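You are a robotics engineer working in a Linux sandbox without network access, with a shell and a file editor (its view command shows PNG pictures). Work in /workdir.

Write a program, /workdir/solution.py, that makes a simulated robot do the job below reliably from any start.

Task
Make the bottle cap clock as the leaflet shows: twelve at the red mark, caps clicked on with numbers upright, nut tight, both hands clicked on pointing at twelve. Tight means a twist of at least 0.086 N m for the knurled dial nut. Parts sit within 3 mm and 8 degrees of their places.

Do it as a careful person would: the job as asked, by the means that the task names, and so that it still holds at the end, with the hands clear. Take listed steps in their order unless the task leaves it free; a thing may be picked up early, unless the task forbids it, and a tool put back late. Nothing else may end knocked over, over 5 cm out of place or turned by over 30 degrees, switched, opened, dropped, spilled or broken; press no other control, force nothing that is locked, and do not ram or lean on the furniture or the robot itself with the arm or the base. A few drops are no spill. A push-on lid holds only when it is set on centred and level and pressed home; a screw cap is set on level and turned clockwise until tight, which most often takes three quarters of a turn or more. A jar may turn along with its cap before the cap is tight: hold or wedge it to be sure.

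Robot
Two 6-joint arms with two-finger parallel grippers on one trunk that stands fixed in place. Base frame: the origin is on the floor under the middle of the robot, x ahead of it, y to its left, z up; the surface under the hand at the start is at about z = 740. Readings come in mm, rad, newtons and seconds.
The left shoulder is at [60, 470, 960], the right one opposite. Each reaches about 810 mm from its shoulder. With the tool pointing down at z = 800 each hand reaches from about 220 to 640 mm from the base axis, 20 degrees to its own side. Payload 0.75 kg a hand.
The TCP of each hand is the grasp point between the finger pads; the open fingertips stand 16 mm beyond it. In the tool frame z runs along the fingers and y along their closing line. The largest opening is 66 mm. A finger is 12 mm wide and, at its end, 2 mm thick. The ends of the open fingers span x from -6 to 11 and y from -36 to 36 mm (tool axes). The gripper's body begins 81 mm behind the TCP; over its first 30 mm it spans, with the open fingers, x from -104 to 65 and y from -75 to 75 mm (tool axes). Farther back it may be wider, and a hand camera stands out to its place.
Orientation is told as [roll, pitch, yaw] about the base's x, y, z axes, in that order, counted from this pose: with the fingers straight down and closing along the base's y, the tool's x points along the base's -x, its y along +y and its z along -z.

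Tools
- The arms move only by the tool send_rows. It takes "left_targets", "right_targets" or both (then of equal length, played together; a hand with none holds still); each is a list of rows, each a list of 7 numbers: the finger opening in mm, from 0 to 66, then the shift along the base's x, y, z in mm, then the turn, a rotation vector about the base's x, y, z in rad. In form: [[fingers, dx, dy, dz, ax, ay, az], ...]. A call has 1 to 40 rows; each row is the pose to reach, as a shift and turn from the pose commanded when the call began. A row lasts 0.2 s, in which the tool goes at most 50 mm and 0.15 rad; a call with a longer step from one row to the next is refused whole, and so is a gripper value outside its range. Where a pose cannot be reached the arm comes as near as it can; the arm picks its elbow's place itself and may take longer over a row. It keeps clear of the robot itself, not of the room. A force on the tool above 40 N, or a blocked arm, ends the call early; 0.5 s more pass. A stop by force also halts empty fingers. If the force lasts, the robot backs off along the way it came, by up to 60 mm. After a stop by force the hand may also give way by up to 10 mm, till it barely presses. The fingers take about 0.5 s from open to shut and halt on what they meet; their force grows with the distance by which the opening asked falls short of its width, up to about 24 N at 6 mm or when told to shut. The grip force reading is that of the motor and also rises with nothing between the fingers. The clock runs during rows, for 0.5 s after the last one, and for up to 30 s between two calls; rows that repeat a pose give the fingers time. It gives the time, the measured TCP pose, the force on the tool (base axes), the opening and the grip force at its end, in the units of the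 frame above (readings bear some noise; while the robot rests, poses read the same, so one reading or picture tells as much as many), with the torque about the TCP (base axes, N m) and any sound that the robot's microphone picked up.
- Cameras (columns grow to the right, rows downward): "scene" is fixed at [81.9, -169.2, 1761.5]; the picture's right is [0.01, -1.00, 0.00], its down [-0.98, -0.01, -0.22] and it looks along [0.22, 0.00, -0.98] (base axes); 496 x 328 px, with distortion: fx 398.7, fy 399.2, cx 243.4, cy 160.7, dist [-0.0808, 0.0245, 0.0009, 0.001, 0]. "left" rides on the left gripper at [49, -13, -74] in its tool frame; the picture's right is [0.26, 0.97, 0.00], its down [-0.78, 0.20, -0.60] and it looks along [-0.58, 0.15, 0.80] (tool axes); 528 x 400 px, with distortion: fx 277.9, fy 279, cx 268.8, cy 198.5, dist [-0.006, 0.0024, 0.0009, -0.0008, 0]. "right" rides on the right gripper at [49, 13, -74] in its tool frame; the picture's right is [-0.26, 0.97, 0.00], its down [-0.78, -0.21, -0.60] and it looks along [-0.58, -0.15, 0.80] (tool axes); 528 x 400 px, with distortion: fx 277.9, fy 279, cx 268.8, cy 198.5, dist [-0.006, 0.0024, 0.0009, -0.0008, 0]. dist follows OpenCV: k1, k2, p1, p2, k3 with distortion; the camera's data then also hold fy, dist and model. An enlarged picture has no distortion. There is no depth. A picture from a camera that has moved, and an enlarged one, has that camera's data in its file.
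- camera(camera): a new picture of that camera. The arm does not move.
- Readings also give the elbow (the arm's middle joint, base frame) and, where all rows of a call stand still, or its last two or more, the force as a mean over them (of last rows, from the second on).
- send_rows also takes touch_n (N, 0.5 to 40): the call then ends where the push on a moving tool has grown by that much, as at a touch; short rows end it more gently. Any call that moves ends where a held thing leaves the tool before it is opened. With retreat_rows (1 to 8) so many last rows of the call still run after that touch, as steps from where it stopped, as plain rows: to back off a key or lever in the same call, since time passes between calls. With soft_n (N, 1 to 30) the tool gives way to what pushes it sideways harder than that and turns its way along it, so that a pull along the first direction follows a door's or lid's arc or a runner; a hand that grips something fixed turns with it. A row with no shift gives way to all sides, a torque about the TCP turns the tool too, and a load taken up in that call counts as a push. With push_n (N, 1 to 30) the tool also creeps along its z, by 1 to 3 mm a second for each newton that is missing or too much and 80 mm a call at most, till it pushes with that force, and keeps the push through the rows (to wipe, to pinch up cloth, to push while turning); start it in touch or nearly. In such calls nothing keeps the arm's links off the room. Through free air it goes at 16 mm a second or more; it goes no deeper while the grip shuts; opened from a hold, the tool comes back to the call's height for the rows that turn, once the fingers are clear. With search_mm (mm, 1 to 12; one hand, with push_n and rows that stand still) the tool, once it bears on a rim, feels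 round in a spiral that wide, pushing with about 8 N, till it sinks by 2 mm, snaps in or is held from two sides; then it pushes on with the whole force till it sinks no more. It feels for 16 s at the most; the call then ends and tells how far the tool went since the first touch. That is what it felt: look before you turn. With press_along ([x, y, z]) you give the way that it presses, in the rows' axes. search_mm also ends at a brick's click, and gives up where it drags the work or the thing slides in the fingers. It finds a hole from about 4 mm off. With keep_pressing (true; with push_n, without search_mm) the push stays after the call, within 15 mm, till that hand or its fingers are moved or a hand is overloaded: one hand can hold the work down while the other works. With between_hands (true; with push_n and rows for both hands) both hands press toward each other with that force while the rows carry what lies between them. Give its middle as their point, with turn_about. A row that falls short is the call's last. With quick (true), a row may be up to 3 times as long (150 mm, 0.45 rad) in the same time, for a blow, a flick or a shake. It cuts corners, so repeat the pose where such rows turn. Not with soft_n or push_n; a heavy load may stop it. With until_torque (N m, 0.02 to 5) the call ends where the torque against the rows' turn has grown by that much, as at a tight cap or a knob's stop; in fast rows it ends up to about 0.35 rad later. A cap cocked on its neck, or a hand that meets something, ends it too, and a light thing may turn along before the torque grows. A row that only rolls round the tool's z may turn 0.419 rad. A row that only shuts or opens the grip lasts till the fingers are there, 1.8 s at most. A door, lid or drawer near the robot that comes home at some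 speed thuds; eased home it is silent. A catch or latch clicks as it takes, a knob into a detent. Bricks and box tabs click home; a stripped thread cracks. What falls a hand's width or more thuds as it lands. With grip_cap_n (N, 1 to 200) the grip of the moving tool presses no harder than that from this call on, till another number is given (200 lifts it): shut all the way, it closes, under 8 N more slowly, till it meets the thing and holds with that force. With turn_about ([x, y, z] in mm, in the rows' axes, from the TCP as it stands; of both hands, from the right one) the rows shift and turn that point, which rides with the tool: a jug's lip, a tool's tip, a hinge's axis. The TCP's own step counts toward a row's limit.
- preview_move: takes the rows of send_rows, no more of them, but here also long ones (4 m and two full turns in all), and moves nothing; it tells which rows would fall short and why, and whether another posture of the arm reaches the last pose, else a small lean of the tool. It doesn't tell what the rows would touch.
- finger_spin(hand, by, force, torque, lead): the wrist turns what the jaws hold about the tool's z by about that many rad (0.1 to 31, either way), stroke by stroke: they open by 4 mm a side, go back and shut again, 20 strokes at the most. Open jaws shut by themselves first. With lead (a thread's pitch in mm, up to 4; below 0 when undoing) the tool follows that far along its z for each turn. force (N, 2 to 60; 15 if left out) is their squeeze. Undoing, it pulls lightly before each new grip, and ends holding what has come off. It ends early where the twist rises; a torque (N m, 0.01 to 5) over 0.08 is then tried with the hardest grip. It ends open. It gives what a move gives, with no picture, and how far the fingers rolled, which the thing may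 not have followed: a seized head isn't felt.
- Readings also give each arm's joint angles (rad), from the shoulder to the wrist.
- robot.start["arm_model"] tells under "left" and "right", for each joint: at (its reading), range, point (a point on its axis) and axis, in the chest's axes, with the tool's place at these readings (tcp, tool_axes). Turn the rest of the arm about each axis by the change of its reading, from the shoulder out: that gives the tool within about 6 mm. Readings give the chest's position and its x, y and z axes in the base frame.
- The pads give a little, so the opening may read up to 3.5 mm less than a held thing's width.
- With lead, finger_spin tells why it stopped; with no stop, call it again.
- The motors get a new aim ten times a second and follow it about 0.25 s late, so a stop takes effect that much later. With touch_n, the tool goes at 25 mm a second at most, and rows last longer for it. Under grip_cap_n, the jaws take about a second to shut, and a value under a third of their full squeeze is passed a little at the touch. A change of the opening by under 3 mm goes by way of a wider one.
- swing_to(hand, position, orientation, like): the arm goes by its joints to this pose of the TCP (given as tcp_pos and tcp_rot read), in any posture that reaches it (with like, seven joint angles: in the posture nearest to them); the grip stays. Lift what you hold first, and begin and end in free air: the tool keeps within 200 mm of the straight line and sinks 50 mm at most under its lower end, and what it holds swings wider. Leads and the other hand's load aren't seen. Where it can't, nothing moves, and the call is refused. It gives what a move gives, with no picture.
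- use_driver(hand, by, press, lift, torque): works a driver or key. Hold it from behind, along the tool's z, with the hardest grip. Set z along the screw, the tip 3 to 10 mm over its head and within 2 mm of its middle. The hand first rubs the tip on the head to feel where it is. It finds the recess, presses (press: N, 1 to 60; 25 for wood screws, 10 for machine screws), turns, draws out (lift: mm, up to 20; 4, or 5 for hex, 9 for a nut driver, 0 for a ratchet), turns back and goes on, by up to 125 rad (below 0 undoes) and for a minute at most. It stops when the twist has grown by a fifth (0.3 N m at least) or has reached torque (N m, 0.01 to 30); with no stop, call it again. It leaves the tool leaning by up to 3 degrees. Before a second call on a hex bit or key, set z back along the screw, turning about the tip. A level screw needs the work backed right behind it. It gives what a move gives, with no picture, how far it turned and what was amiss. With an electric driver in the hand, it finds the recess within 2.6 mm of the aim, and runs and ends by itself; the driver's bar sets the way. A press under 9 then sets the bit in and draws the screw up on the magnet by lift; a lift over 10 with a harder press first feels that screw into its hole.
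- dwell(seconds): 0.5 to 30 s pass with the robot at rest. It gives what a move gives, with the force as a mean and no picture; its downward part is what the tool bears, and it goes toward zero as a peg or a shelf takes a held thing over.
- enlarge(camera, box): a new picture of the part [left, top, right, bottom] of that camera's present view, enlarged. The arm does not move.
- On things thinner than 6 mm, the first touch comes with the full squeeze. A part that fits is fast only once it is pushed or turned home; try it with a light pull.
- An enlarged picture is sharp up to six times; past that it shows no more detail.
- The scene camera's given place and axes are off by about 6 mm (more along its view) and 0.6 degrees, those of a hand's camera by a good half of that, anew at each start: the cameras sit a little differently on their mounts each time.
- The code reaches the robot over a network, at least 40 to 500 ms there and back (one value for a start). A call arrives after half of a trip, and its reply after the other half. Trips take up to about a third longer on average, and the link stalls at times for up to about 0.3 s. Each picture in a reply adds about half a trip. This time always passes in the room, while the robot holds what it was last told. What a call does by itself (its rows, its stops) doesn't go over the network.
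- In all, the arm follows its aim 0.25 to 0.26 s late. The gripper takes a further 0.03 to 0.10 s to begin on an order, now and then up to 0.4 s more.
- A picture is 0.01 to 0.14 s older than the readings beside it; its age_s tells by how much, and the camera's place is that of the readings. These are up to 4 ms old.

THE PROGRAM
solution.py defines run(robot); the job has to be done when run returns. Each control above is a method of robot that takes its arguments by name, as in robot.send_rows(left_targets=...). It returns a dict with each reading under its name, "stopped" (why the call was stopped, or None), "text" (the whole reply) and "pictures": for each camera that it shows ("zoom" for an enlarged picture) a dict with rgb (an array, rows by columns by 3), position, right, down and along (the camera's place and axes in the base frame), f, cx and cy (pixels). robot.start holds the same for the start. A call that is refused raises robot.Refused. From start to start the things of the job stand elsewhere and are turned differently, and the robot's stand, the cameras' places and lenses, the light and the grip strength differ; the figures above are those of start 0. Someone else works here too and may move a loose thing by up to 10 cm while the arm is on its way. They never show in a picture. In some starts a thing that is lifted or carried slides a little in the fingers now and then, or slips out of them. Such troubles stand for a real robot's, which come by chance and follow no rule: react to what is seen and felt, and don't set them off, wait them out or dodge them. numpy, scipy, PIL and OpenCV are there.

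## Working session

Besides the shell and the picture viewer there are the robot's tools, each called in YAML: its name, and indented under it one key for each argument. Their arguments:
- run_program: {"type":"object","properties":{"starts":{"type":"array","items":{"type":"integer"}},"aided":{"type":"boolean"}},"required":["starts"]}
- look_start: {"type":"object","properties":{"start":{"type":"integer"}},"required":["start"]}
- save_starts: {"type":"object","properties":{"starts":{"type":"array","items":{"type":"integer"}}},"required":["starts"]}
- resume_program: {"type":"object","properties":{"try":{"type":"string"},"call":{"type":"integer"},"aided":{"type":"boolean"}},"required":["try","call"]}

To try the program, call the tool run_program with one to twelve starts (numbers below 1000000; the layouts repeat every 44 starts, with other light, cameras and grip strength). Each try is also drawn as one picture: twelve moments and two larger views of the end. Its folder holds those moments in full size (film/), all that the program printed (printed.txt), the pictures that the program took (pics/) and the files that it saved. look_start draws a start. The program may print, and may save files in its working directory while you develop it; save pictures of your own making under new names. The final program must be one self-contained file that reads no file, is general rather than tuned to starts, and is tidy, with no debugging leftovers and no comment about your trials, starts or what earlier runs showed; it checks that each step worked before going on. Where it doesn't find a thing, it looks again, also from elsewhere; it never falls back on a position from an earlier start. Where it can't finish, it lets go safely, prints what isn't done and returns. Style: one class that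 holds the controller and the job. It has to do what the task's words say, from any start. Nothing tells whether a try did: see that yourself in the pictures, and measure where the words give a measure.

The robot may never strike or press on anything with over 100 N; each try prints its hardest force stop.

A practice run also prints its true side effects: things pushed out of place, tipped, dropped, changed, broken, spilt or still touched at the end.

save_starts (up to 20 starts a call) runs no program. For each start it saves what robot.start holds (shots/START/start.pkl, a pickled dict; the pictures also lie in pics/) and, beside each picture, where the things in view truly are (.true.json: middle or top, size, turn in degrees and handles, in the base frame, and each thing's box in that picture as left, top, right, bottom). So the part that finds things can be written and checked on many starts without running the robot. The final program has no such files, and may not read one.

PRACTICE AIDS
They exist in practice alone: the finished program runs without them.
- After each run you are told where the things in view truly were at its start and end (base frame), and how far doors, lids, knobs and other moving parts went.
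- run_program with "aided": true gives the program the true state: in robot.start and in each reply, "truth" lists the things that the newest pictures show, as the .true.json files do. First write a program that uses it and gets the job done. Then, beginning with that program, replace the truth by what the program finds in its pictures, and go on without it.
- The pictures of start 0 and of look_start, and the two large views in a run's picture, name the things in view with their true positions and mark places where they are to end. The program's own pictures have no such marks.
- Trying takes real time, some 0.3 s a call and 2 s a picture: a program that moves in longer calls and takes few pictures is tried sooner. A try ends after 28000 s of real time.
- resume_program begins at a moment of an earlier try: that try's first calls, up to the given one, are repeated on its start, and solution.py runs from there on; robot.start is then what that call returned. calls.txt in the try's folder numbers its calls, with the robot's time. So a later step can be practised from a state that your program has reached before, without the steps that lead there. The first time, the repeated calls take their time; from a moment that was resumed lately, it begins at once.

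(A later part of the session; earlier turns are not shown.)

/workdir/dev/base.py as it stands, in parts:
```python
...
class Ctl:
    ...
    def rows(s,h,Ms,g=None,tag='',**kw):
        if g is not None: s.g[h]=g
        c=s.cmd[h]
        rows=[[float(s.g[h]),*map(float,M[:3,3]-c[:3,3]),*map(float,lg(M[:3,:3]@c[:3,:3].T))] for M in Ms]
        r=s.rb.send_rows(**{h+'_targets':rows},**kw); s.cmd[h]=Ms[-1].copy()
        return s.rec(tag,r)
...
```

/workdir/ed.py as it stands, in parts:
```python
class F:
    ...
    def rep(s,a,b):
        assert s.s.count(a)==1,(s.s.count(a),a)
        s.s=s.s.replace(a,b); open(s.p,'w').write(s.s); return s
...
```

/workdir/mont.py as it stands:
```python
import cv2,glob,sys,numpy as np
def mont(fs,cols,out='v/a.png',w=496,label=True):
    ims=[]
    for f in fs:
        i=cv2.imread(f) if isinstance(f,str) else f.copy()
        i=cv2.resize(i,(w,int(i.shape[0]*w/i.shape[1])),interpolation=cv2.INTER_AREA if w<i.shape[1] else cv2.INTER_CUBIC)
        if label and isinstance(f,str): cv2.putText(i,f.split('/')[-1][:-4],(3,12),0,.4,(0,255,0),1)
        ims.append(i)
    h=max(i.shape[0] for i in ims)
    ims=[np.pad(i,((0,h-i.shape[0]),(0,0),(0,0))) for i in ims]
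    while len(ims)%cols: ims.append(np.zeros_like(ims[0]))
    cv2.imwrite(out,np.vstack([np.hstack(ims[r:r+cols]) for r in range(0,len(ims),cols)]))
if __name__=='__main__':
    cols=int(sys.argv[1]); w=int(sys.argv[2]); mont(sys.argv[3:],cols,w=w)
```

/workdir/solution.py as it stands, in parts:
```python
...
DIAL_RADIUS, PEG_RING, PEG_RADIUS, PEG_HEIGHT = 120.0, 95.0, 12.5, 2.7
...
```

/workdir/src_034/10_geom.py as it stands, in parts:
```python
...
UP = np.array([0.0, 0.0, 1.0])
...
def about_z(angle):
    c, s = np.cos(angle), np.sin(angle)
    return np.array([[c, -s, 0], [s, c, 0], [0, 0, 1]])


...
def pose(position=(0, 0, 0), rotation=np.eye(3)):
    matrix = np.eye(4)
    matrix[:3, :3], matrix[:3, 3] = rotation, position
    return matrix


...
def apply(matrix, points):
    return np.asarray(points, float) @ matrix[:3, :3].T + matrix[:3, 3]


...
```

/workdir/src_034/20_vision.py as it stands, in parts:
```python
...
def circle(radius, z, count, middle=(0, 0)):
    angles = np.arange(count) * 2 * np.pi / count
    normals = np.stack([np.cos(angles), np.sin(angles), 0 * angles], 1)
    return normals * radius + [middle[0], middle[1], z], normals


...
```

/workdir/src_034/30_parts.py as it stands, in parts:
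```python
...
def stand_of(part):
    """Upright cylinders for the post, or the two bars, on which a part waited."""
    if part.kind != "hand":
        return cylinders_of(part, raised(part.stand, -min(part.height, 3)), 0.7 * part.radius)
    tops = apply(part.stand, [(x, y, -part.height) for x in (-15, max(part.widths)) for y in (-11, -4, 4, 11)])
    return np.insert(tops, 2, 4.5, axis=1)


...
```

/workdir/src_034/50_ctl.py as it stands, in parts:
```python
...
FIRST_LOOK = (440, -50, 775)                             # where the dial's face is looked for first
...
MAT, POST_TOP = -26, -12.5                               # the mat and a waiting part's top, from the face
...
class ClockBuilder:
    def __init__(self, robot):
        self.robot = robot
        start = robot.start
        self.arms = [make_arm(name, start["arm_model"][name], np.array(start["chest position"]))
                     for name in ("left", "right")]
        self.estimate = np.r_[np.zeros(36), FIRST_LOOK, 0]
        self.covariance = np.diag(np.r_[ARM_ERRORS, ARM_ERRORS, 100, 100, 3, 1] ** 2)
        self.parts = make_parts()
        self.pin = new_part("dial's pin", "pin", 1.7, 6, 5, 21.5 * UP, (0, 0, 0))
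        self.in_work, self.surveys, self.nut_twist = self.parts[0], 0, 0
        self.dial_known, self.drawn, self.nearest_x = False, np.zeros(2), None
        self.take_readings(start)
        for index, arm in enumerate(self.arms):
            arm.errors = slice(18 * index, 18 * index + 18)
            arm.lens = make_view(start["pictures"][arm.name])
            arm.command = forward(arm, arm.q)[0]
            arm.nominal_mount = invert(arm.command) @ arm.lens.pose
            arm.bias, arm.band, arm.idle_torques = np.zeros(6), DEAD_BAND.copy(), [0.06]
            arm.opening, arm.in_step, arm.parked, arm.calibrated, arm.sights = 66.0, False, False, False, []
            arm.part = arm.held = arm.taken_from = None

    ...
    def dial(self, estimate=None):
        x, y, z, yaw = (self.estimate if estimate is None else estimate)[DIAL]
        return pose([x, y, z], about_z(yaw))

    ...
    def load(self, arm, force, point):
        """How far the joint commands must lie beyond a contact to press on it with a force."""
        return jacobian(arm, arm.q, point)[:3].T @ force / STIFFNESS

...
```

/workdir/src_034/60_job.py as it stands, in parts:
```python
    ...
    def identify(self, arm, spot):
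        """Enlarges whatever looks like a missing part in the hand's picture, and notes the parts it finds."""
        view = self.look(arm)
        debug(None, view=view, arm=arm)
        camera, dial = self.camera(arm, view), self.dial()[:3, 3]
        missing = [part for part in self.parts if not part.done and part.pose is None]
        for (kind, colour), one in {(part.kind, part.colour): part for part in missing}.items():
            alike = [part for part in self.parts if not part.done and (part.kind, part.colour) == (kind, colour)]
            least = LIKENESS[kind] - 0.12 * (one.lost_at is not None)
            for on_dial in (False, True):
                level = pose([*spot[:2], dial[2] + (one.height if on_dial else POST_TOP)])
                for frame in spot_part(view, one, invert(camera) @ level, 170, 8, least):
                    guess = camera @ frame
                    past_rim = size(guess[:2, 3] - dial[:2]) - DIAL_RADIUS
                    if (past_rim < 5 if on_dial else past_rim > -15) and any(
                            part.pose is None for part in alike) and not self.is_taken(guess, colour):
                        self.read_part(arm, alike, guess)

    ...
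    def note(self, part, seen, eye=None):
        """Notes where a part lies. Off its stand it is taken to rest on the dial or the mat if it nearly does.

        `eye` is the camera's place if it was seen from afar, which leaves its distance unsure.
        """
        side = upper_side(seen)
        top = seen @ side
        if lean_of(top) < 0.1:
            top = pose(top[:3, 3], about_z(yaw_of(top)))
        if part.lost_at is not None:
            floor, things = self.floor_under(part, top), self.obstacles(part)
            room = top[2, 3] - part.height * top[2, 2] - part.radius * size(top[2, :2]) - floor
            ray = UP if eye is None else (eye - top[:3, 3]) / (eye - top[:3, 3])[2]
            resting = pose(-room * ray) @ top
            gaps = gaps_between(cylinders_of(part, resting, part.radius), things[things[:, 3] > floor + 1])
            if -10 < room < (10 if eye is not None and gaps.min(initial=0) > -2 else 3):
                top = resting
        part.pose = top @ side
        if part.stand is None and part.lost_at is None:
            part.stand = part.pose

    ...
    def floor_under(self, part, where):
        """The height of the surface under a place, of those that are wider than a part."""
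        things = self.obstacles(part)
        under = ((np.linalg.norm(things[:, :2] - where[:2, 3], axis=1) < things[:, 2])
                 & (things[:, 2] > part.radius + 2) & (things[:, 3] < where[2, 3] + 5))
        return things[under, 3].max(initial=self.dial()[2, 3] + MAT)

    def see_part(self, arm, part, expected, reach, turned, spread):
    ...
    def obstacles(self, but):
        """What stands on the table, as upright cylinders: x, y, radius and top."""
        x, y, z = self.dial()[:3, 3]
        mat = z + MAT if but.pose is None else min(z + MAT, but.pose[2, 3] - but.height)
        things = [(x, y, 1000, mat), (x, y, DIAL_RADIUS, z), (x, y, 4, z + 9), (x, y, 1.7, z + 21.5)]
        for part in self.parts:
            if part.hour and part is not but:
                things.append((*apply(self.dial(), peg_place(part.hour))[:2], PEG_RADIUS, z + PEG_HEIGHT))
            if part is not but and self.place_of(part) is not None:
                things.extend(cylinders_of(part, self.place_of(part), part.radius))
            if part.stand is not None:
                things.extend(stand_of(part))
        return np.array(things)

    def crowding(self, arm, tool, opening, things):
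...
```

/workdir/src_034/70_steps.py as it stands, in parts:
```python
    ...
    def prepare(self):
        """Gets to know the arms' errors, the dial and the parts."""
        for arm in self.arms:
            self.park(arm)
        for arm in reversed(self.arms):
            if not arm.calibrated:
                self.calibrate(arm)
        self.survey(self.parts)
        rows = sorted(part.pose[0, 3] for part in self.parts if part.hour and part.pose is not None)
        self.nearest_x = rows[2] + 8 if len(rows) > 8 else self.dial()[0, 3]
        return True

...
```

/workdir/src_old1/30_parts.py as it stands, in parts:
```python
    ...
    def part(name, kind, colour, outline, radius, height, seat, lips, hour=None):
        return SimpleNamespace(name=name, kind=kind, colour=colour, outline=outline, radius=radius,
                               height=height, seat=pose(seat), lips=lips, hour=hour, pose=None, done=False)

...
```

View /workdir/v/a.png

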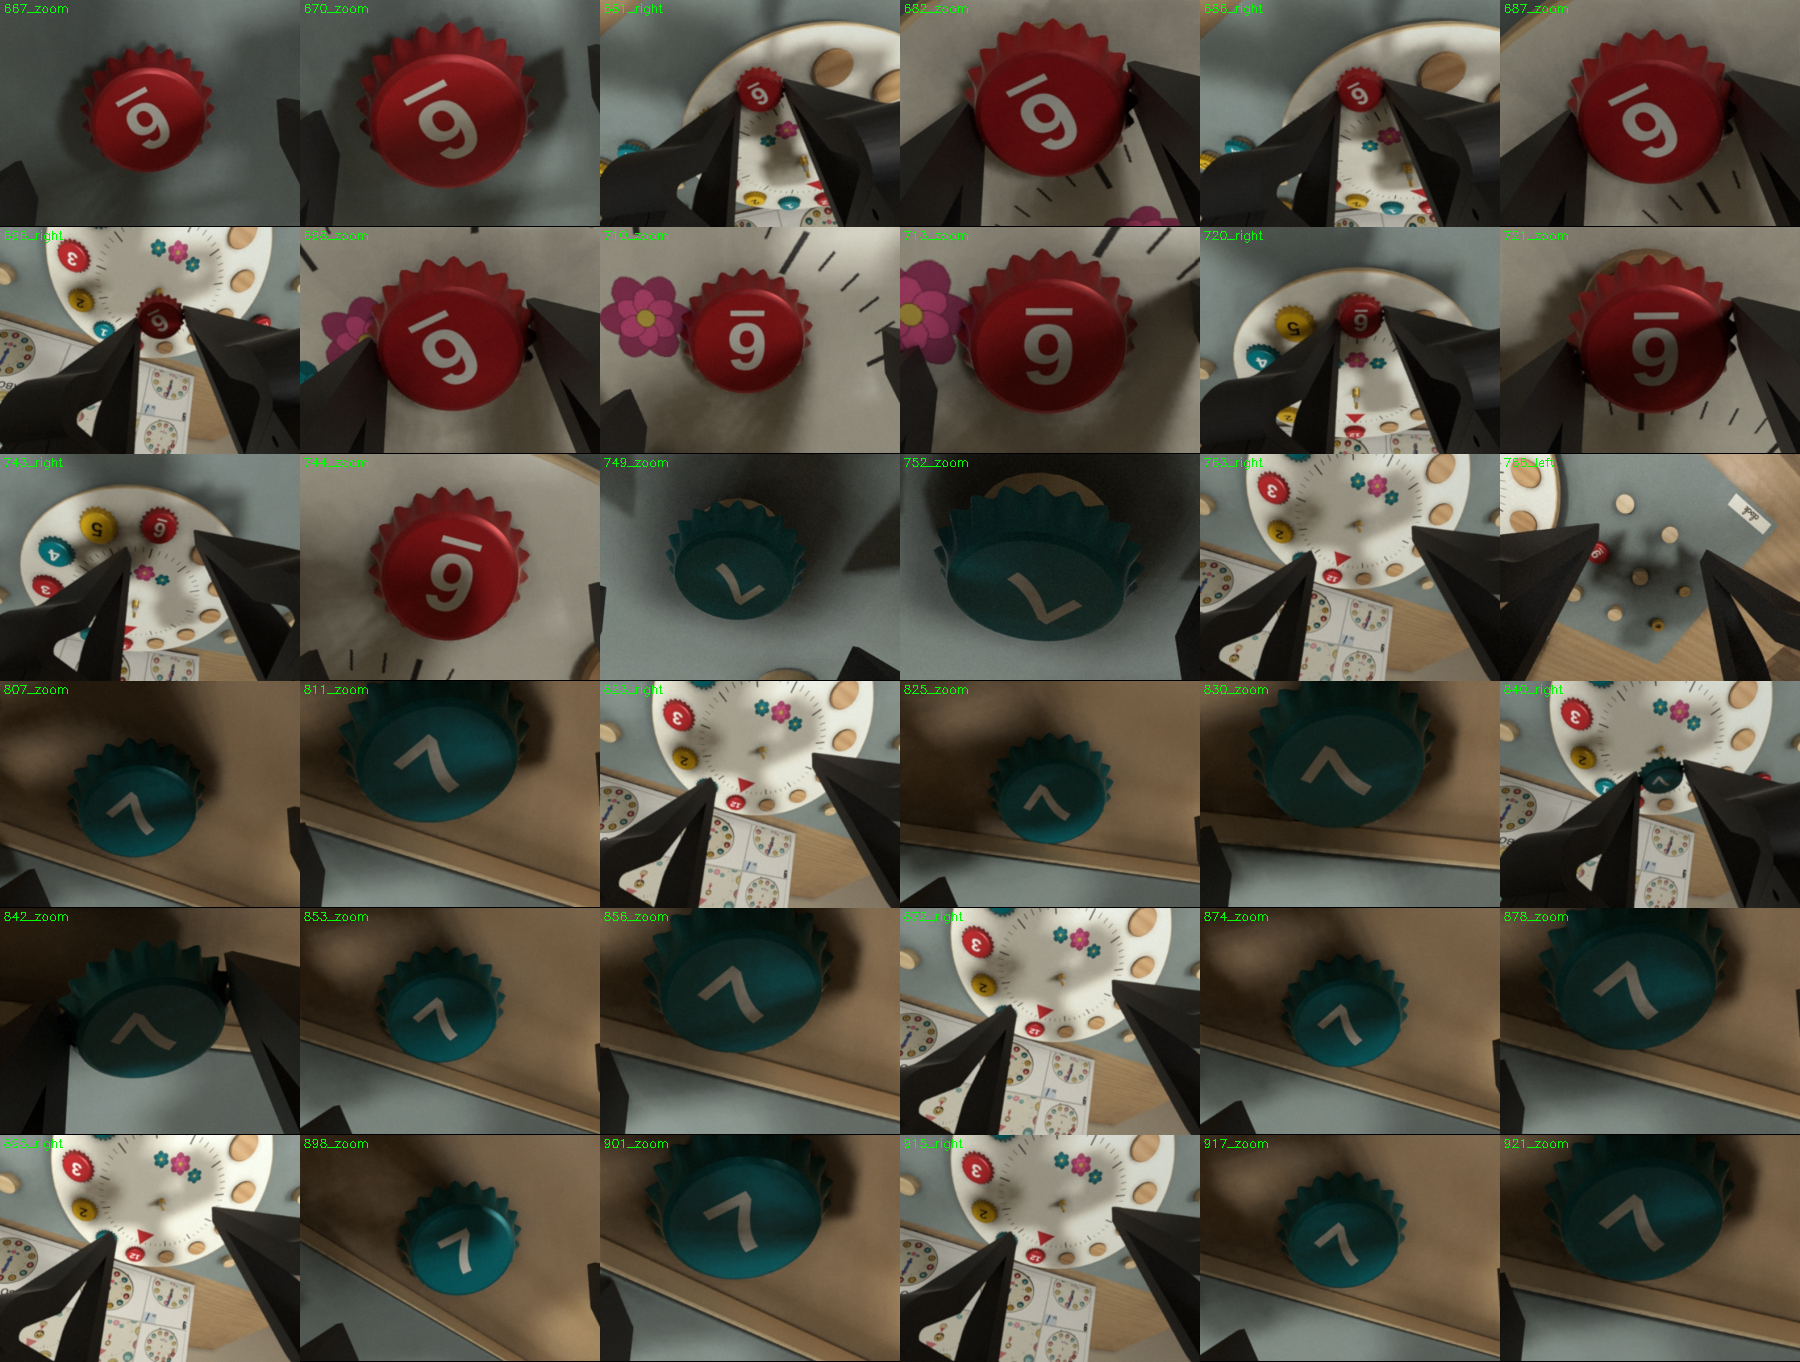

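```bash
cd /workdir && python - <<'E'
import json,glob,numpy as np
n=0
for f in sorted(glob.glob('shots/*/pics/*.true.json')):
    d=json.load(open(f))
    things=d if isinstance(d,list) else d.get('things',d)
    b=[t for t in things if 'board' in t.get('name','')]
    caps=[t for t in things if ' cap' in t.get('name','')]
    if b and n<8:
        n+=1
        print(f,{k:v for k,v in b[0].items() if k!='box'},len(caps), np.mean([c['middle'] for c in caps],0) if caps else None)
print(n)
E
sed -n 1,140p src/30_parts.py
```

```text
0
# --------------------------------------------------------------- the parts

# The printed digits 0 to 9 as polygons in twentieths of a mm; holes follow after a slash.
DIGITS = (
    "-112,-3 -109,-24 -103,-38 -95,-50 -78,-64 -46,-77 -16,-81 20,-82 62,-78 87,-70 103,-62 116,-50 124,-38 "
    "130,-20 132,2 129,23 122,40 111,55 95,66 75,74 48,80 -8,81 -49,75 -71,67 -88,56 -100,44 -106,31 "
    "-111,16 / -73,-6 -71,12 -63,22 -47,29 -18,33 29,34 68,29 87,19 93,2 90,-14 82,-24 63,-31 34,-34 "
    "-15,-34 -48,-29 -63,-23 -69,-15",
    "-108,-87 -74,-86 -74,-33 127,-33 126,12 88,70 51,70 86,14 -74,14 -74,72 -108,72",
    "-107,85 -107,-77 -68,-77 -68,24 -67,30 -58,25 -44,13 4,-45 24,-61 41,-70 61,-74 86,-71 105,-61 120,-43 "
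    "129,-13 128,27 116,56 96,73 76,81 63,83 60,38 77,32 87,24 92,12 93,-2 89,-14 82,-22 72,-26 58,-27 "
    "46,-23 29,-11 -19,44 -49,71 -74,85",
    "-108,-9 -104,-34 -95,-53 -83,-67 -64,-78 -36,-82 -13,-75 5,-58 15,-30 26,-54 39,-67 55,-74 77,-75 "
    "102,-68 120,-49 131,-21 132,15 125,43 111,64 90,78 67,84 64,38 83,31 90,22 94,9 93,-10 84,-23 69,-28 "
    "57,-27 47,-24 39,-17 34,-5 32,27 -5,28 -6,-6 -13,-23 -27,-32 -40,-33 -54,-30 -63,-23 -69,-14 -71,8 "
    "-64,26 -54,35 -37,41 -41,89 -75,77 -95,56 -107,27",
    "-106,-66 -57,-66 -56,-97 -22,-97 -23,-66 128,-65 128,-14 -22,84 -57,85 -57,-21 -105,-21 / -22,46 "
    "81,-21 -22,-21",
    "-99,-43 -81,-66 -58,-80 -34,-85 -11,-84 6,-80 19,-74 33,-63 43,-49 49,-32 52,-1 39,31 92,27 96,25 "
    "96,-71 129,-71 129,69 0,76 0,34 14,13 14,-11 7,-24 -3,-32 -16,-37 -35,-37 -55,-31 -64,-22 -69,-11 "
    "-71,4 -67,21 -58,31 -42,38 -46,84 -64,78 -78,71 -90,59 -99,44 -105,26 -107,-9",
    "-109,-9 -104,-35 -95,-52 -86,-63 -73,-72 -54,-80 -24,-83 -1,-79 16,-71 31,-59 41,-41 45,-20 44,1 38,18 "
    "22,36 46,34 69,29 82,21 90,11 94,0 92,-15 86,-25 72,-33 78,-77 106,-64 122,-48 129,-27 131,1 128,20 "
    "120,38 107,53 93,63 75,72 45,80 -7,82 -48,76 -71,66 -86,55 -96,44 -104,28 -108,11 / -73,-9 -73,5 "
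    "-66,18 -52,28 -36,32 -19,33 -4,28 6,17 11,4 10,-11 4,-23 -6,-31 -21,-35 -41,-35 -58,-30 -68,-21",
    "-107,48 -107,9 -106,0 -66,-3 -20,-16 27,-38 89,-77 127,-76 126,83 92,83 87,80 88,-24 86,-32 29,6 "
    "-20,32 -64,45 -94,49",
    "-108,-13 -102,-39 -93,-58 -80,-71 -60,-81 -31,-83 -7,-75 8,-61 18,-37 29,-58 43,-70 63,-77 85,-76 "
    "106,-67 117,-55 125,-41 132,-12 131,21 126,40 117,56 105,68 90,76 69,79 49,75 30,61 18,39 8,61 -6,75 "
    "-26,83 -54,83 -79,73 -96,54 -107,25 / 36,-13 33,-3 35,14 42,24 51,29 63,32 81,31 92,25 99,16 101,3 "
    "99,-13 92,-23 83,-28 69,-30 53,-29 42,-23 / -75,-14 -77,4 -74,16 -69,26 -58,34 -41,37 -21,35 -8,29 "
    "0,17 3,4 1,-15 -7,-27 -16,-33 -30,-36 -54,-34 -67,-27",
    "-108,-1 -104,-22 -96,-39 -83,-54 -69,-63 -50,-72 -23,-79 29,-81 71,-75 94,-66 109,-56 121,-42 129,-25 "
    "133,8 125,42 111,63 96,73 80,80 52,83 25,79 6,71 -9,59 -18,44 -23,23 -22,3 -15,-18 0,-35 -23,-34 "
    "-45,-28 -59,-20 -68,-8 -70,3 -69,18 -62,28 -47,36 -53,79 -79,69 -97,51 -106,29 / 11,-2 12,12 17,23 "
    "30,32 47,36 65,35 81,30 91,21 97,7 94,-11 85,-22 73,-28 54,-32 37,-31 23,-24 15,-14",
)
UNDERLINE = [(-8.28, -3.76), (-7.07, -3.76), (-7.07, 3.76), (-8.28, 3.76)]
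CAP_COLOURS = ("red", "teal", "yellow")
TEETH = 21
FLIP = pose([0, 0, -6], turn([np.pi, 0, 0]))     # from a cap's top to its open side, and back
TILTS = [pose(rotation=turn(0.4 * about_z(k * np.pi / 4)[:, 0])) for k in range(8)]


def number_edge(hour):
    """The edge of the number that is printed on a cap."""
    text = str(hour)
    scale, shifts = (1, [(0, 0)]) if len(text) == 1 else (0.845, [(0.2, 4.04), (0.2, -4.02)])
    shapes = [UNDERLINE] if hour in (6, 9) else []
    for digit, shift in zip(text, shifts):
        for shape in DIGITS[int(digit)].split("/"):
            shapes.append(np.array([corner.split(",") for corner in shape.split()], float) * scale / 20 + shift)
    return (*joined(polygon(shape, 0, 0.8) for shape in shapes), "dark" if hour % 3 == 2 else "light")


def cap_outline(hour):
    """A cap's number, the shoulder on its far side and the teeth on its near side; from below, all its teeth."""
    phases = (np.arange(TEETH)[:, None] + [-0.25, -0.125, 0.125, 0.25]).ravel() * 2 * np.pi
    outward = np.array([about_z(phase / TEETH - np.pi / 2)[:, 0] for phase in phases])
    radii = 15.2 + 0.92 * np.cos(phases)[:, None]
    teeth = outward * radii - 6 * UP
    flanks = outward + np.cross(UP, outward) * 0.92 * TEETH * np.sin(phases)[:, None] / radii
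    flanks /= np.linalg.norm(flanks, axis=1, keepdims=True)
    shoulder, number, colour = circle(13.38, -0.7, 60), number_edge(hour), CAP_COLOURS[hour % 3]

    def outline(eye):
        if eye[2] < 0:
            return [(*only(outward @ eye < -0.35 * eye[2], teeth, flanks), colour)]
        return [number, (*only(shoulder[1] @ eye < -0.4 * eye[2], *shoulder), colour),
                (*only(outward @ eye > -0.1 * eye[2], teeth, flanks), colour)]

    return outline


def washer_outline(eye):
    points, normals = circle(4.3, 0, 24)
    return [(*cylinder(eye, 8, -1.5, 0, 48), "yellow"), (*prism(eye, points, -normals, -1.5, 0), "yellow")]


def nut_outline(eye):
    return [(*cylinder(eye, 9.9, -5.6, -0.4, 60), "yellow"), (*circle(4.9, -6 * (eye[2] < 0), 30), "crease")]


def hand_outline(colour, hole, side):
    """A clock hand: a round hub with a hole, and a blade given by the corners of one side."""
    points, normals = polygon([(x, -y) for x, y in side] + side[::-1], 0, 1.5)
    blade = only(np.abs(points[:, 0]) > 10, points, normals)
    points, normals = circle(8, 0, 48)
    hub = only(np.abs(points[:, 1]) > 5.5, points, normals)
    return lambda eye: [(*prism(eye, *blade, -4.4, -3), colour), (*prism(eye, *hub, -4.4, 0), colour),
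                        (*circle(hole, -4.4 * (eye[2] < 0), 20), "crease")]


def new_part(name, kind, radius, height, depth, seat, heights, colour=None, outline=None, hour=None):
    """`depth` is how far down the fingertips take it and `seat` its place in the dial's frame.

    `heights` over the seat tell where it first meets its peg or the shaft, where it is surely on,
    and how far it is lowered before it is pressed or let go. Along its x axis it covers `spine`
    and has `widths` where it can be gripped. `pose` is where it lies, if known, `stand` where it
    waited at first, and `lost_at` where it was when it went missing.
    """
    return SimpleNamespace(
        name=name, kind=kind, radius=radius, height=height, depth=depth, seat=pose(seat), heights=heights,
        colour=colour, outline=outline, hour=hour, spine=[0], widths={0: 2 * radius},
        pose=None, stand=None, lost_at=None, fell=False, presses=0, clicked=False, done=False)


def new_hand(name, level, colour, hole, tail, waist, point):
    side = [(-20, tail), (-7, 4.1), (7, 4), waist, (point, 0.5)]
    hand = new_part(name, "hand", 8, 5.5, 4.8, level * UP, (27 - level, 4.5, 2), colour,
                    hand_outline(colour, hole, side))
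    hand.spine = [0, -8, -15, *np.arange(8, point, 8)]
    hand.widths.update({x: 2 * np.interp(x, *zip(*side)) for x in (-15, *range(15, int(waist[0]) + 2, 8))})
    return hand


def make_parts():
    """The parts in the leaflet's order."""
    caps = [new_part(f"cap {hour}", "cap", 15.7, 6, 7.4, peg_place(hour) + 5.7 * UP, (3, 5, 2.8),
                     CAP_COLOURS[hour % 3], cap_outline(hour), hour) for hour in [12, *range(1, 12)]]
    return caps + [new_part("washer", "washer", 8, 1.5, 4, 1.5 * UP, (21.5, 8, 5), "yellow", washer_outline),
                   new_part("nut", "nut", 10, 6, 5.6, 7.5 * UP, (20, 11, 7), "yellow", nut_outline),
                   new_hand("hour hand", 15, "dark", 2.85, 5.45, (32.7, 7.35), 52.1),
                   new_hand("minute hand", 21, "blue", 1.85, 5.45, (46.2, 5.7), 73.8)]


def is_round(part):
    return part.kind in ("washer", "nut")


def is_overturned(where):
    return where[2, 2] < 0


def upper_side(where):
    """The frame of the side that is up, in the frame of a part with this pose."""
    return FLIP if is_overturned(where) else np.eye(4)


def is_near_seat(part, error):
```

```bash
cd /workdir && cat dev/dbg.py | head -80; cat dev/full.py; cat dev/flat.py | head -60; cat dev/chaos.py; grep -n "MAT\b" src/*.py
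```

```text
import pickle, time as _time, os
np.set_printoptions(precision=2,suppress=True,linewidth=200)
LOUD=('SETBACK','END'); LOG=[]; SPY=None; OUT=open('trace.txt','w',buffering=1)
def say(*a,loud=False):
    print(*a,file=OUT)
    if loud: print(*a)
def debug(tag,*a,view=None,arm=None,part=None,fit=None,**kw):
    if tag is not None: say(f'{SPY.t:.0f}s #{SPY.n}',tag,*[round(float(x),2) if isinstance(x,float) else x for x in a],loud=tag in LOUD)
    if view is not None:
        c=SPY.c; pic=dict(SPY.pic); pic['rgb']=cv2.imencode('.png',pic['rgb'])[1]
        LOG.append(dict(tag=tag or ('part' if part else 'survey'),n=SPY.n,pic=pic,C=c.camera(arm,view),mount=c.mount(arm),D=c.dial(),width=arm.width,arm=arm.name,name=part and part.name,F=fit and fit.frame,counts=fit and fit.counts,**kw))
class Spy:
    def __init__(s,rb): s.rb=rb; s.start=rb.start; s.Refused=rb.Refused; s.n=0; s.pic=None; s.t=0; s.truth=None; s.replies=[]; s.c=None
    def __getattr__(s,name):
        def call(**kw):
            r=getattr(s.rb,name)(**kw); s.n+=1; s.t=r.get('time',s.t)
            if r.get('pictures'): s.pic=list(r['pictures'].values())[0]
            if r.get('truth'): s.truth=r['truth']
            s.replies.append((name,{k:v for k,v in kw.items()},{k:v for k,v in r.items() if k not in('pictures','truth')}))
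            ex=[l for l in r['text'].split('\n') if not l.startswith(('left_','right_','chest','time','taken','stops so far')) and 'joints allow' not in l and 'of its own' not in l]
            if (ex or r['stopped']): say(f'  [{s.n}] {name}',ex)
            return r
        return call
def snapshot(c):
    d={k:v for k,v in c.__dict__.items() if k not in('robot','reply')}; outs=[p.outline for p in c.parts]
    for p in c.parts: p.outline=None
    pickle.dump(d,open(f'state_{SPY.n}.pkl','wb'))
    for p,o in zip(c.parts,outs): p.outline=o
def restore(rb,run,n):
    c=ClockBuilder.__new__(ClockBuilder); c.__dict__.update(pickle.load(open(f'/workdir/runs/{run}/state_{n}.pkl','rb'))); c.robot=rb; rb.n=n
    for p,f in zip(c.parts,make_parts()):
        for k,v in f.__dict__.items():
            if k not in('pose','done','stand','lost_at','presses','clicked'): setattr(p,k,v)
    c.pin.heights=(0,0,0)
    return c
_assemble=ClockBuilder.assemble
def _asm(c,part):
    snapshot(c); debug('=====',part.name); _assemble(c,part)
ClockBuilder.assemble=_asm
RESUME=None
def run(robot):
    global SPY
    SPY=rb=Spy(robot); rb.c=c=restore(rb,*RESUME) if RESUME else ClockBuilder(rb)
    try: body(c,rb)
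    finally: pickle.dump(LOG,open('log.pkl','wb')); pickle.dump(rb.replies,open('replies.pkl','wb'))
def body(c,rb): c.build()
def body(c,rb):
    c.persist(c.prepare)
    P={p.name:p for p in c.parts}
    def step(part,mat):
        if not c.dial_known: c.find_dial()
        if part.pose is None: c.survey([part],part.lost_at)
        if part.pose is None or is_overturned(part.pose): return True
        plan=c.plan(part,[(0,c.dial()@part.seat)]) or c.plan(part,[(0,raised(part.pose,30))],anywhere=True)
        if not plan: return True
        arm,grip,target=plan
        debug('plan',part.name,arm.name,lean_of(grip@pose(rotation=TOOL_DOWN)),np.degrees(yaw_of(part.pose@grip@pose(rotation=TOOL_DOWN))))
        c.pick(arm,part,grip); c.rise(arm); c.see_held(arm); part.fell=True
        if mat:
            s=part.stand[:3,3]; w=pose([s[0]+(34 if part.hour else -45),s[1]+np.sign(s[1])*(32 if part.hour else 0),c.dial()[2,3]+MAT+part.height],part.stand[:3,:3])
            c.set_down(arm,w)
        else: c.lay_aside(arm)
        return True
    for name,mats in (('cap 12',(0,0,0)),('cap 1',(1,1,0,0)),('cap 9',(1,1,0)),('washer',(1,1,0,0,0))):
        c.in_work=P[name]
        for m in mats:
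            try: c.persist(step,P[name],m)
            except Setback as e: debug('END',name,e)

RNG=None; DROPS={}
_line_up=ClockBuilder.line_up
def _lu(c,arm,target):
    part=arm.part
    if DROPS.get(part.name,0)>0:
        DROPS[part.name]-=1
        goal=c.dial()@target@invert(arm.held); c.rise(arm); arm.parked=False
        path=c.path(arm,[c.lifted(goal)],150); k=int(RNG.uniform(0.05,0.95)*len(path))
        debug('CHAOS',part.name,k,len(path))
        if k: c.follow(arm,path[:k])
        p,arm.part=arm.part,None
        c.follow(arm,path[k:k+3],arm.width+8); arm.part=p
        c.set_fingers(arm,0)
    return _line_up(c,arm,target)
ClockBuilder.line_up=_lu
_survey=ClockBuilder.survey
def _sv(c,parts,near=None):
    _survey(c,parts,near)
    if near is not None:
        key=parts[0].name.split()[0]
        debug('  truth',[t for t in (SPY.truth or []) if key in str(t.get('name')) and key!='cap'])
ClockBuilder.survey=_sv
class Enough(BaseException): pass
_send=ClockBuilder.send
def _sd(c,*a,**k):
    if SPY.t>CAP_T: raise Enough()
    return _send(c,*a,**k)
ClockBuilder.send=_sd
_aside=ClockBuilder.lay_aside
def _as(c,arm):
    if FORCE: arm.part.fell=True
    _aside(c,arm)
ClockBuilder.lay_aside=_as
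FORCE=False; CAP_T=1700; CAPS=False
def truth_of(c,p):
    r=c.robot.camera(camera='scene'); key=p.name.split()[0] if p.kind=='hand' else ' '+p.name
    debug('  truth',[(t['centre'],t['yaw'],t['tilt']) for t in r.get('truth',[]) if key in t['name']])
def body(c,rb):
    global RNG,FORCE
    n=int(os.getcwd().split('start')[-1].split('_')[0]); RNG=np.random.default_rng(n)
    try:
        c.persist(c.prepare)
        for p in c.parts[0 if CAPS else 12:]:
            if n%2 and p.kind in('nut','hand') and not CAPS:
                c.in_work=p; c.persist(c.make_room,p); p.pose=p.pose@FLIP; FORCE=True
                try: c.turn_over(p)
                except Setback as e: debug('SETBACK forced',e); c.recover()
                FORCE=False; p.fell=True; truth_of(c,p)
            elif not p.hour: DROPS[p.name]=1 if CAPS else 0 if n%2 else 2
            try: c.assemble(p); debug('END',p.name,'done') if not p.hour else 0
            except Setback as e:
                debug('END',p.name,'FAILED',e)
                with suppress(Setback): c.recover()
            if not p.hour: truth_of(c,p)
        c.persist(c.withdraw)
    except Enough: debug('END','time')
LOUD=('END',)
src/50_ctl.py:14:MAT, POST_TOP = -26, -12.5                               # the mat and a waiting part's top, from the face
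src/60_job.py:118:                    and MAT - 10 < (camera @ fit.frame)[2, 3] - self.dial()[2, 3] < 35]
src/60_job.py:155:        return things[under, 3].max(initial=self.dial()[2, 3] + MAT)
src/60_job.py:181:        mat = z + MAT if but.pose is None else min(z + MAT, but.pose[2, 3] - but.height)
```

```bash
cd /workdir && ls shots | head -30 | tr '\n' ' '; d=$(ls -d shots/* | head -1); ls $d $d/* | head -20; grep -l "project board" -r shots start0 --include=*.json | head; sed -n 140,200p src/30_parts.py
```

```text
0 1 10 11 12 13 14 15 16 17 18 19 2 20 21 22 23 24 25 26 27 28 29 3 30 31 32 33 34 345 shots/0/start.pkl

shots/0:
pics
start.pkl

shots/0/pics:
000_left.json
000_left.png
000_left.true.json
000_right.json
000_right.png
000_right.true.json
000_scene.json
000_scene.png
000_scene.true.json
def is_near_seat(part, error):
    """Whether a part with this pose relative to its seat needs no more than to be pressed or screwed home."""
    slack, askew = (4.5, 0.135) if part.clicked or part.kind == "nut" else (3, 0.08)
    return (error is not None and size(error[:2, 3]) < slack and error[2, 3] < (3 if part.kind == "washer" else 11)
            and lean_of(error) < 0.2 and (is_round(part) or abs(yaw_of(error)) < askew))


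def is_fast(part, error):
    """Whether a part other than the nut, with this pose relative to its seat, is home."""
    return is_near_seat(part, error) and (part.clicked or part.kind == "washer")


def hull_of(part):
    """Points that enclose a part, in its own frame."""
    rims = [circle(part.radius, z, 12)[0] for z in (0, -part.height)]
    return np.vstack(rims + ([part.outline(100 * UP)[0][0][::3]] if part.kind == "hand" else []))


def cylinders_of(part, where, radius):
    """Upright cylinders (x, y, radius, top) that stand for a part with a pose."""
    top = where @ upper_side(where)
    middles = apply(top, [(along, 0, 0) for along in part.spine])
    return np.array([(x, y, radius, z + radius * np.sin(lean_of(top))) for x, y, z in middles])


def stand_of(part):
    """Upright cylinders for the post, or the two bars, on which a part waited."""
    if part.kind != "hand":
        return cylinders_of(part, raised(part.stand, -min(part.height, 3)), 0.7 * part.radius)
    tops = apply(part.stand, [(x, y, -part.height) for x in (-15, max(part.widths)) for y in (-11, -4, 4, 11)])
    return np.insert(tops, 2, 4.5, axis=1)


def gaps_between(these, those):
    """The level distances from each of some upright cylinders to each of others."""
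    return np.linalg.norm(these[:, None, :2] - those[:, :2], axis=2) - these[:, 2:3] - those[:, 2]


def width_at(part, grip):
    """How wide a part is where a tool pose in its frame grips it."""
    return part.widths[min(part.widths, key=lambda along: abs(along - apply(grip, TIP)[0]))]


def is_blank(view, frame):
    """Whether nothing is printed on the middle of a cap."""
    flat = plan_view(view, channel(view, "light"), frame, 6, 0.25)[0]
    return np.percentile(np.abs(flat - cv2.GaussianBlur(flat, (0, 0), 4)), 90) < 0.08


def fit_part(view, part, frame, spread):
    """Fits a part's outline from a frame that may be off by a shift, a rise and a tilt. None if it fails."""
    scale = view.focal[0] / frame[2, 3]
    shift, rise, tilt = spread
    reaches = [max(2.0, round(scale * width)) for width in (1.6, 1.2, 0.8, 0.4, 0.25, 0.2)]
    close = max(0.7, scale * (0.3 if part.kind == "nut" else 0.25 if part.hour else 0.2))
    fit = fit_outline(view, frame, part.outline, [shift, shift, rise, tilt, tilt, 1e-6 if is_round(part) else 0.05],
                      reaches, close=close)
    eye = invert(fit.frame)[:3, 3]
    whole = [len(edge[0]) for edge in part.outline(eye)]
    hits, seen = fit.counts[0]
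    if not part.hour:
```

```bash
cd /workdir && python - <<'E'
import json,glob,pickle,numpy as np,cv2
import sol_034 as S
from mont import mont
ims=[]
for n in (0,1,3,13):
    st=pickle.load(open(f'shots/{n}/start.pkl','rb'))
    tr=json.load(open(f'shots/{n}/pics/000_scene.true.json'))
    tr=tr if isinstance(tr,list) else tr['things']
    if n==0: print(tr[0], st['pictures']['scene'].keys())
    caps=[t for t in tr if ' cap' in t['name']]
    print(n,len(caps),[t['name'] for t in tr if ' cap' not in t['name']])
E
```

```text
{'name': 'clock dial', 'centre': [376.0, -126.0, 773.0], 'size': [240.0, 240.0, 48.0], 'yaw': -89.0, 'tilt': 0, 'foot_top_z': [749.0, 796.0], 'box': [184, 96, 276, 185]} dict_keys(['position', 'right', 'down', 'along', 'f', 'cx', 'cy', 'fy', 'dist', 'model', 'age_s', 'rgb'])
0 12 ['clock dial', 'brass washer', 'knurled dial nut', 'hour hand']
1 12 ['clock dial', 'brass washer', 'knurled dial nut', 'hour hand']
3 12 ['clock dial', 'brass washer', 'knurled dial nut', 'hour hand']
13 12 ['clock dial', 'brass washer', 'knurled dial nut', 'hour hand']
```

```bash
cd /workdir && python - <<'E'
import json,glob,pickle,numpy as np,cv2
from mont import mont
ims=[]
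for n in (0,1,3,13,7,20):
    st=pickle.load(open(f'shots/{n}/start.pkl','rb')); p=st['pictures']['scene']
    tr=json.load(open(f'shots/{n}/pics/000_scene.true.json')); tr=tr if isinstance(tr,list) else tr['things']
    caps=np.array([t['centre'] for t in tr if ' cap' in t['name']])
    if len(caps)<12: continue
    c=caps.mean(0); yaw=np.radians([t for t in tr if 'washer' in t['name']][0]['yaw']-90)
    R=np.array([[np.cos(yaw),-np.sin(yaw)],[np.sin(yaw),np.cos(yaw)]])
    xs=np.arange(300,-260,-1.);ys=np.arange(450,-450,-1.)
    X,Y=np.meshgrid(xs,ys,indexing='ij'); P=np.stack([X,Y],-1)@R.T+c[:2]
    P=np.concatenate([P,np.full(X.shape+(1,),749.)],-1)-p['position']
    cam=np.stack([P@np.array(p[k]) for k in('right','down','along')],-1).reshape(-1,3)
    K=np.array([[p['f'],0,p['cx']],[0,p['fy'],p['cy']],[0,0,1]])
    uv=cv2.projectPoints(cam,np.zeros(3),np.zeros(3),K,np.array(p['dist'],float))[0].reshape(X.shape+(2,)).astype('f4')
    im=cv2.remap(p['rgb'][...,::-1].copy(),uv[...,0],uv[...,1],cv2.INTER_CUBIC)
    for q in (caps[:,:2]-c[:2])@R: cv2.circle(im,(int(450-q[1]),int(300-q[0])),15,(0,255,0),1)
    for x in range(-250,300,50): cv2.line(im,(0,300-x),(15,300-x),(0,0,255),1); cv2.putText(im,str(x),(16,304-x),0,.4,(0,0,255))
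    for y in range(-400,450,50): cv2.line(im,(450-y,0),(450-y,15),(0,0,255),1); cv2.putText(im,str(y),(440-y,26),0,.35,(0,0,255))
    ims.append(im)
mont(ims[:4],2,w=900)
E
```

```text
(no output)
```

View /workdir/v/a.png

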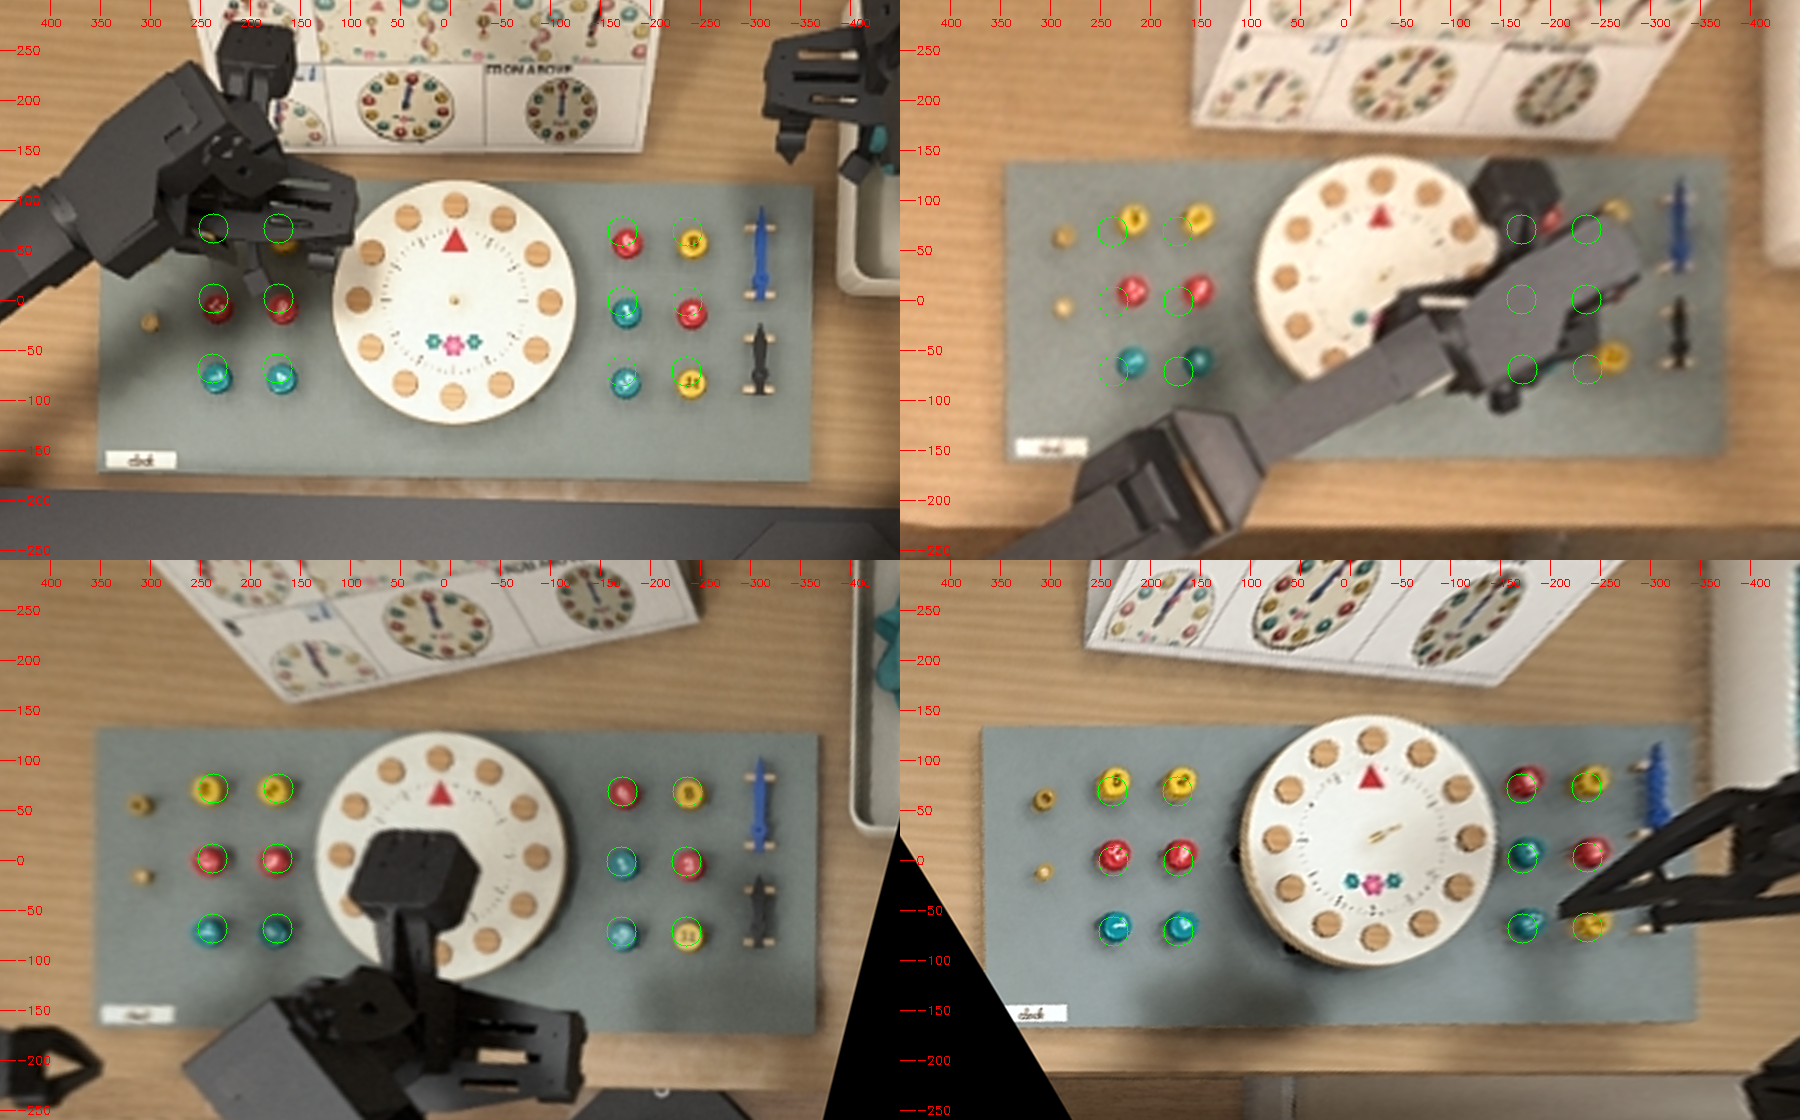

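```bash
cd /workdir && grep -n "def grip_for" -A14 src/*.py | cut -d- -f3- ; grep -n "def gripper_points" -A18 src/*.py | cut -d- -f3-; cat ed.py; grep -n "obstacles(" src/*.py | wc -l
```

```text
src/40_fingers.py:48:def grip_for(depth, heading, lean):
    """The tool's pose in a part's frame, with the fingertips' lowest corner so deep under its top."""
    touch = np.array([TIP[0] + 3.5 * np.clip(lean / 0.3, -1, 1), 0, TOUCH_Z])
    return tool_pose(-UP * (depth - 1.5 * abs(np.sin(lean))), heading, lean, touch)


def drawn_back(where, grip, distance):
    """The tool's pose for a grip on a part with a pose, drawn back along the part's axis."""
    return where @ raised(grip, -distance * np.sign(grip[2, 2]))


src/40_fingers.py:36:def gripper_points(opening, mount):
    """Points all over the fingers, and round the camera and the gripper's body, in the tool's frame."""
    fingers = [(x, side * (opening / 2 + y), TOUCH_Z - back)
               for side in (-1, 1) for back in (0, 4, 8, 13, 19, 27, 36, 48)
               for x in np.linspace(TIP_FAR - 0.37 * back, TIP_NEAR + 0.12 * back, 4)
               for y in np.linspace(0, 2 + 0.74 * back, 3)]
    across = np.linspace(-25, 25, 9)
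    camera = apply(mount, [(x, y, z) for x in across for y in across if 25 in (abs(x), abs(y)) for z in (3, -25)])
    body = [(x, y, -81) for x in (-104, 65) for y in np.linspace(-75, 75, 21)]
    return np.vstack([fingers, camera, body])


def grip_for(depth, heading, lean):
    """The tool's pose in a part's frame, with the fingertips' lowest corner so deep under its top."""
    touch = np.array([TIP[0] + 3.5 * np.clip(lean / 0.3, -1, 1), 0, TOUCH_Z])
    return tool_pose(-UP * (depth - 1.5 * abs(np.sin(lean))), heading, lean, touch)


def drawn_back(where, grip, distance):
class F:
    def __init__(s,p): s.p='/workdir/src/'+p; s.s=open(s.p).read()
    def rep(s,a,b):
        assert s.s.count(a)==1,(s.s.count(a),a)
        s.s=s.s.replace(a,b); open(s.p,'w').write(s.s); return s
    def between(s,a,b,new):
        i=s.s.index(a); j=s.s.index(b,i); s.s=s.s[:i]+new+s.s[j:]; open(s.p,'w').write(s.s); return s
10
```

```bash
cd /workdir && python - <<'E'
from ed import F
F('30_parts.py').rep('''def gaps_between(these, those):''','''def board_round(posts):
    """Circles (x, y, radius) that cover the board, from the places of the caps' posts on it."""
    middle, _, degrees = cv2.minAreaRect(np.float32(posts))
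    board = pose([*middle, 0], about_z(np.radians((degrees + 45) % 90 - 45)))
    middles = apply(board, list(product(np.linspace(-140, 110, 17), np.linspace(-335, 335, 43), [0])))
    return middles + 25 * UP


def gaps_between(these, those):''')
F('50_ctl.py').rep('''MAT, POST_TOP = -26, -12.5                               # the mat and a waiting part's top, from the face
''','''TABLE, MAT, POST_TOP = -35, -26, -12.5                   # table, board and a waiting part's top, from the face
''').rep('''        self.dial_known, self.drawn, self.nearest_x = False, np.zeros(2), None
''','''        self.dial_known, self.drawn, self.nearest_x = False, np.zeros(2), None
        self.board = np.array([[*FIRST_LOOK[:2], 1000.0]])
''')
F('60_job.py').rep('''            for on_dial in (False, True):
                level = pose([*spot[:2], dial[2] + (one.height if on_dial else POST_TOP)])
''','''            beside = POST_TOP if one.lost_at is None else MAT + one.height
            for on_dial in (False, True):
                level = pose([*spot[:2], dial[2] + (one.height if on_dial else beside)])
''').rep('and MAT - 10 < (camera','and TABLE - 6 < (camera'
).rep('''Off its stand it is taken to rest on the dial or the mat if it nearly does.''','''Off its stand it is taken to rest on the surface below if it nearly does.'''
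).rep('if -10 < room < (10 if','if room < (10 if'
).rep('''        things = self.obstacles(part)
        under = ((np.linalg.norm(things[:, :2] - where[:2, 3], axis=1) < things[:, 2])
                 & (things[:, 2] > part.radius + 2) & (things[:, 3] < where[2, 3] + 5))
        return things[under, 3].max(initial=self.dial()[2, 3] + MAT)
''','''        things, highest = self.obstacles(part), max(where[2, 3] + 5, self.dial()[2, 3] + MAT + 1)
        under = ((np.linalg.norm(things[:, :2] - where[:2, 3], axis=1) < things[:, 2])
                 & (things[:, 2] > part.radius + 2) & (things[:, 3] < highest))
        return things[under, 3].max()
''').rep('''        mat = z + MAT if but.pose is None else min(z + MAT, but.pose[2, 3] - but.height)
        things = [(x, y, 1000, mat), (x, y, DIAL_RADIUS, z), (x, y, 4, z + 9), (x, y, 1.7, z + 21.5)]
''','''        things = [(x, y, 2000, z + TABLE), (x, y, DIAL_RADIUS, z), (x, y, 4, z + 9), (x, y, 1.7, z + 21.5)]
''').rep('''                things.extend(stand_of(part))
        return np.array(things)
''','''                things.extend(stand_of(part))
        return np.vstack([things, np.insert(self.board, 3, z + MAT, axis=1)])
''').rep('"""What stands on the table, as upright','"""The table and what stands on it, as upright')
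F('70_steps.py').rep('''        rows = sorted(part.pose[0, 3] for part in self.parts if part.hour and part.pose is not None)
        self.nearest_x = rows[2] + 8 if len(rows) > 8 else self.dial()[0, 3]
''','''        posts = [part.pose[:2, 3] for part in self.parts if part.hour and part.pose is not None]
        self.nearest_x = self.dial()[0, 3]
        if len(posts) > 8:
            self.board, self.nearest_x = board_round(posts), sorted(x for x, _ in posts)[2] + 8
''')
E
./mk.sh dev/dbg.py dev/full.py && python - <<'E'
import solution as S, numpy as np
posts=[(476,-282),(544,62),(476,-347),(404,61),(544,127),(546,-282),(404,126),(546,-347),(474,61),(406,-283),(406,-348),(474,126)]
for a in (0,0.04,-0.04):
    P=(np.array(posts)-[475,-110])@S.about_z(a)[:2,:2].T+[475,-110]
    b=S.board_round(P); print(b.shape,b[0],b[-1],b[42])
E
grep -n "def apply" -A6 src/10_geom.py; sed -n '/def spot_part/,/^def /p' src/30_parts.py
```

```text
(731, 3) [ 336.64 -446.18   25.  ] [583.36 225.03  25.  ] [333.36 223.81  25.  ]
(731, 3) [ 350.19 -451.44   25.  ] [569.88 229.1   25.  ] [320.13 217.88  25.  ]
(731, 3) [ 323.31 -440.38   25.  ] [596.67 220.43  25.  ] [346.83 229.21  25.  ]
57:def apply(matrix, points):
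58-    return np.asarray(points, float) @ matrix[:3, :3].T + matrix[:3, 3]
59-
60-
61-def raised(matrix, height):
62-    return pose(UP * height) @ matrix
63-
def spot_part(view, part, frame, reach, count, least=0.15):
    """Frames within `reach` of a frame's origin at which something has a part's colour and size."""
    if part.kind == "hand":
        return match_outline(view, frame, part.outline, reach, 2.0, np.arange(90) * np.pi / 45, count, least)
    disc = [(*circle(part.radius - 0.5, -part.height / 2, 40), part.colour)]
    return match_outline(view, frame, lambda eye: disc, reach, 1.2, [0], count, least)


def best_of(fits):
```

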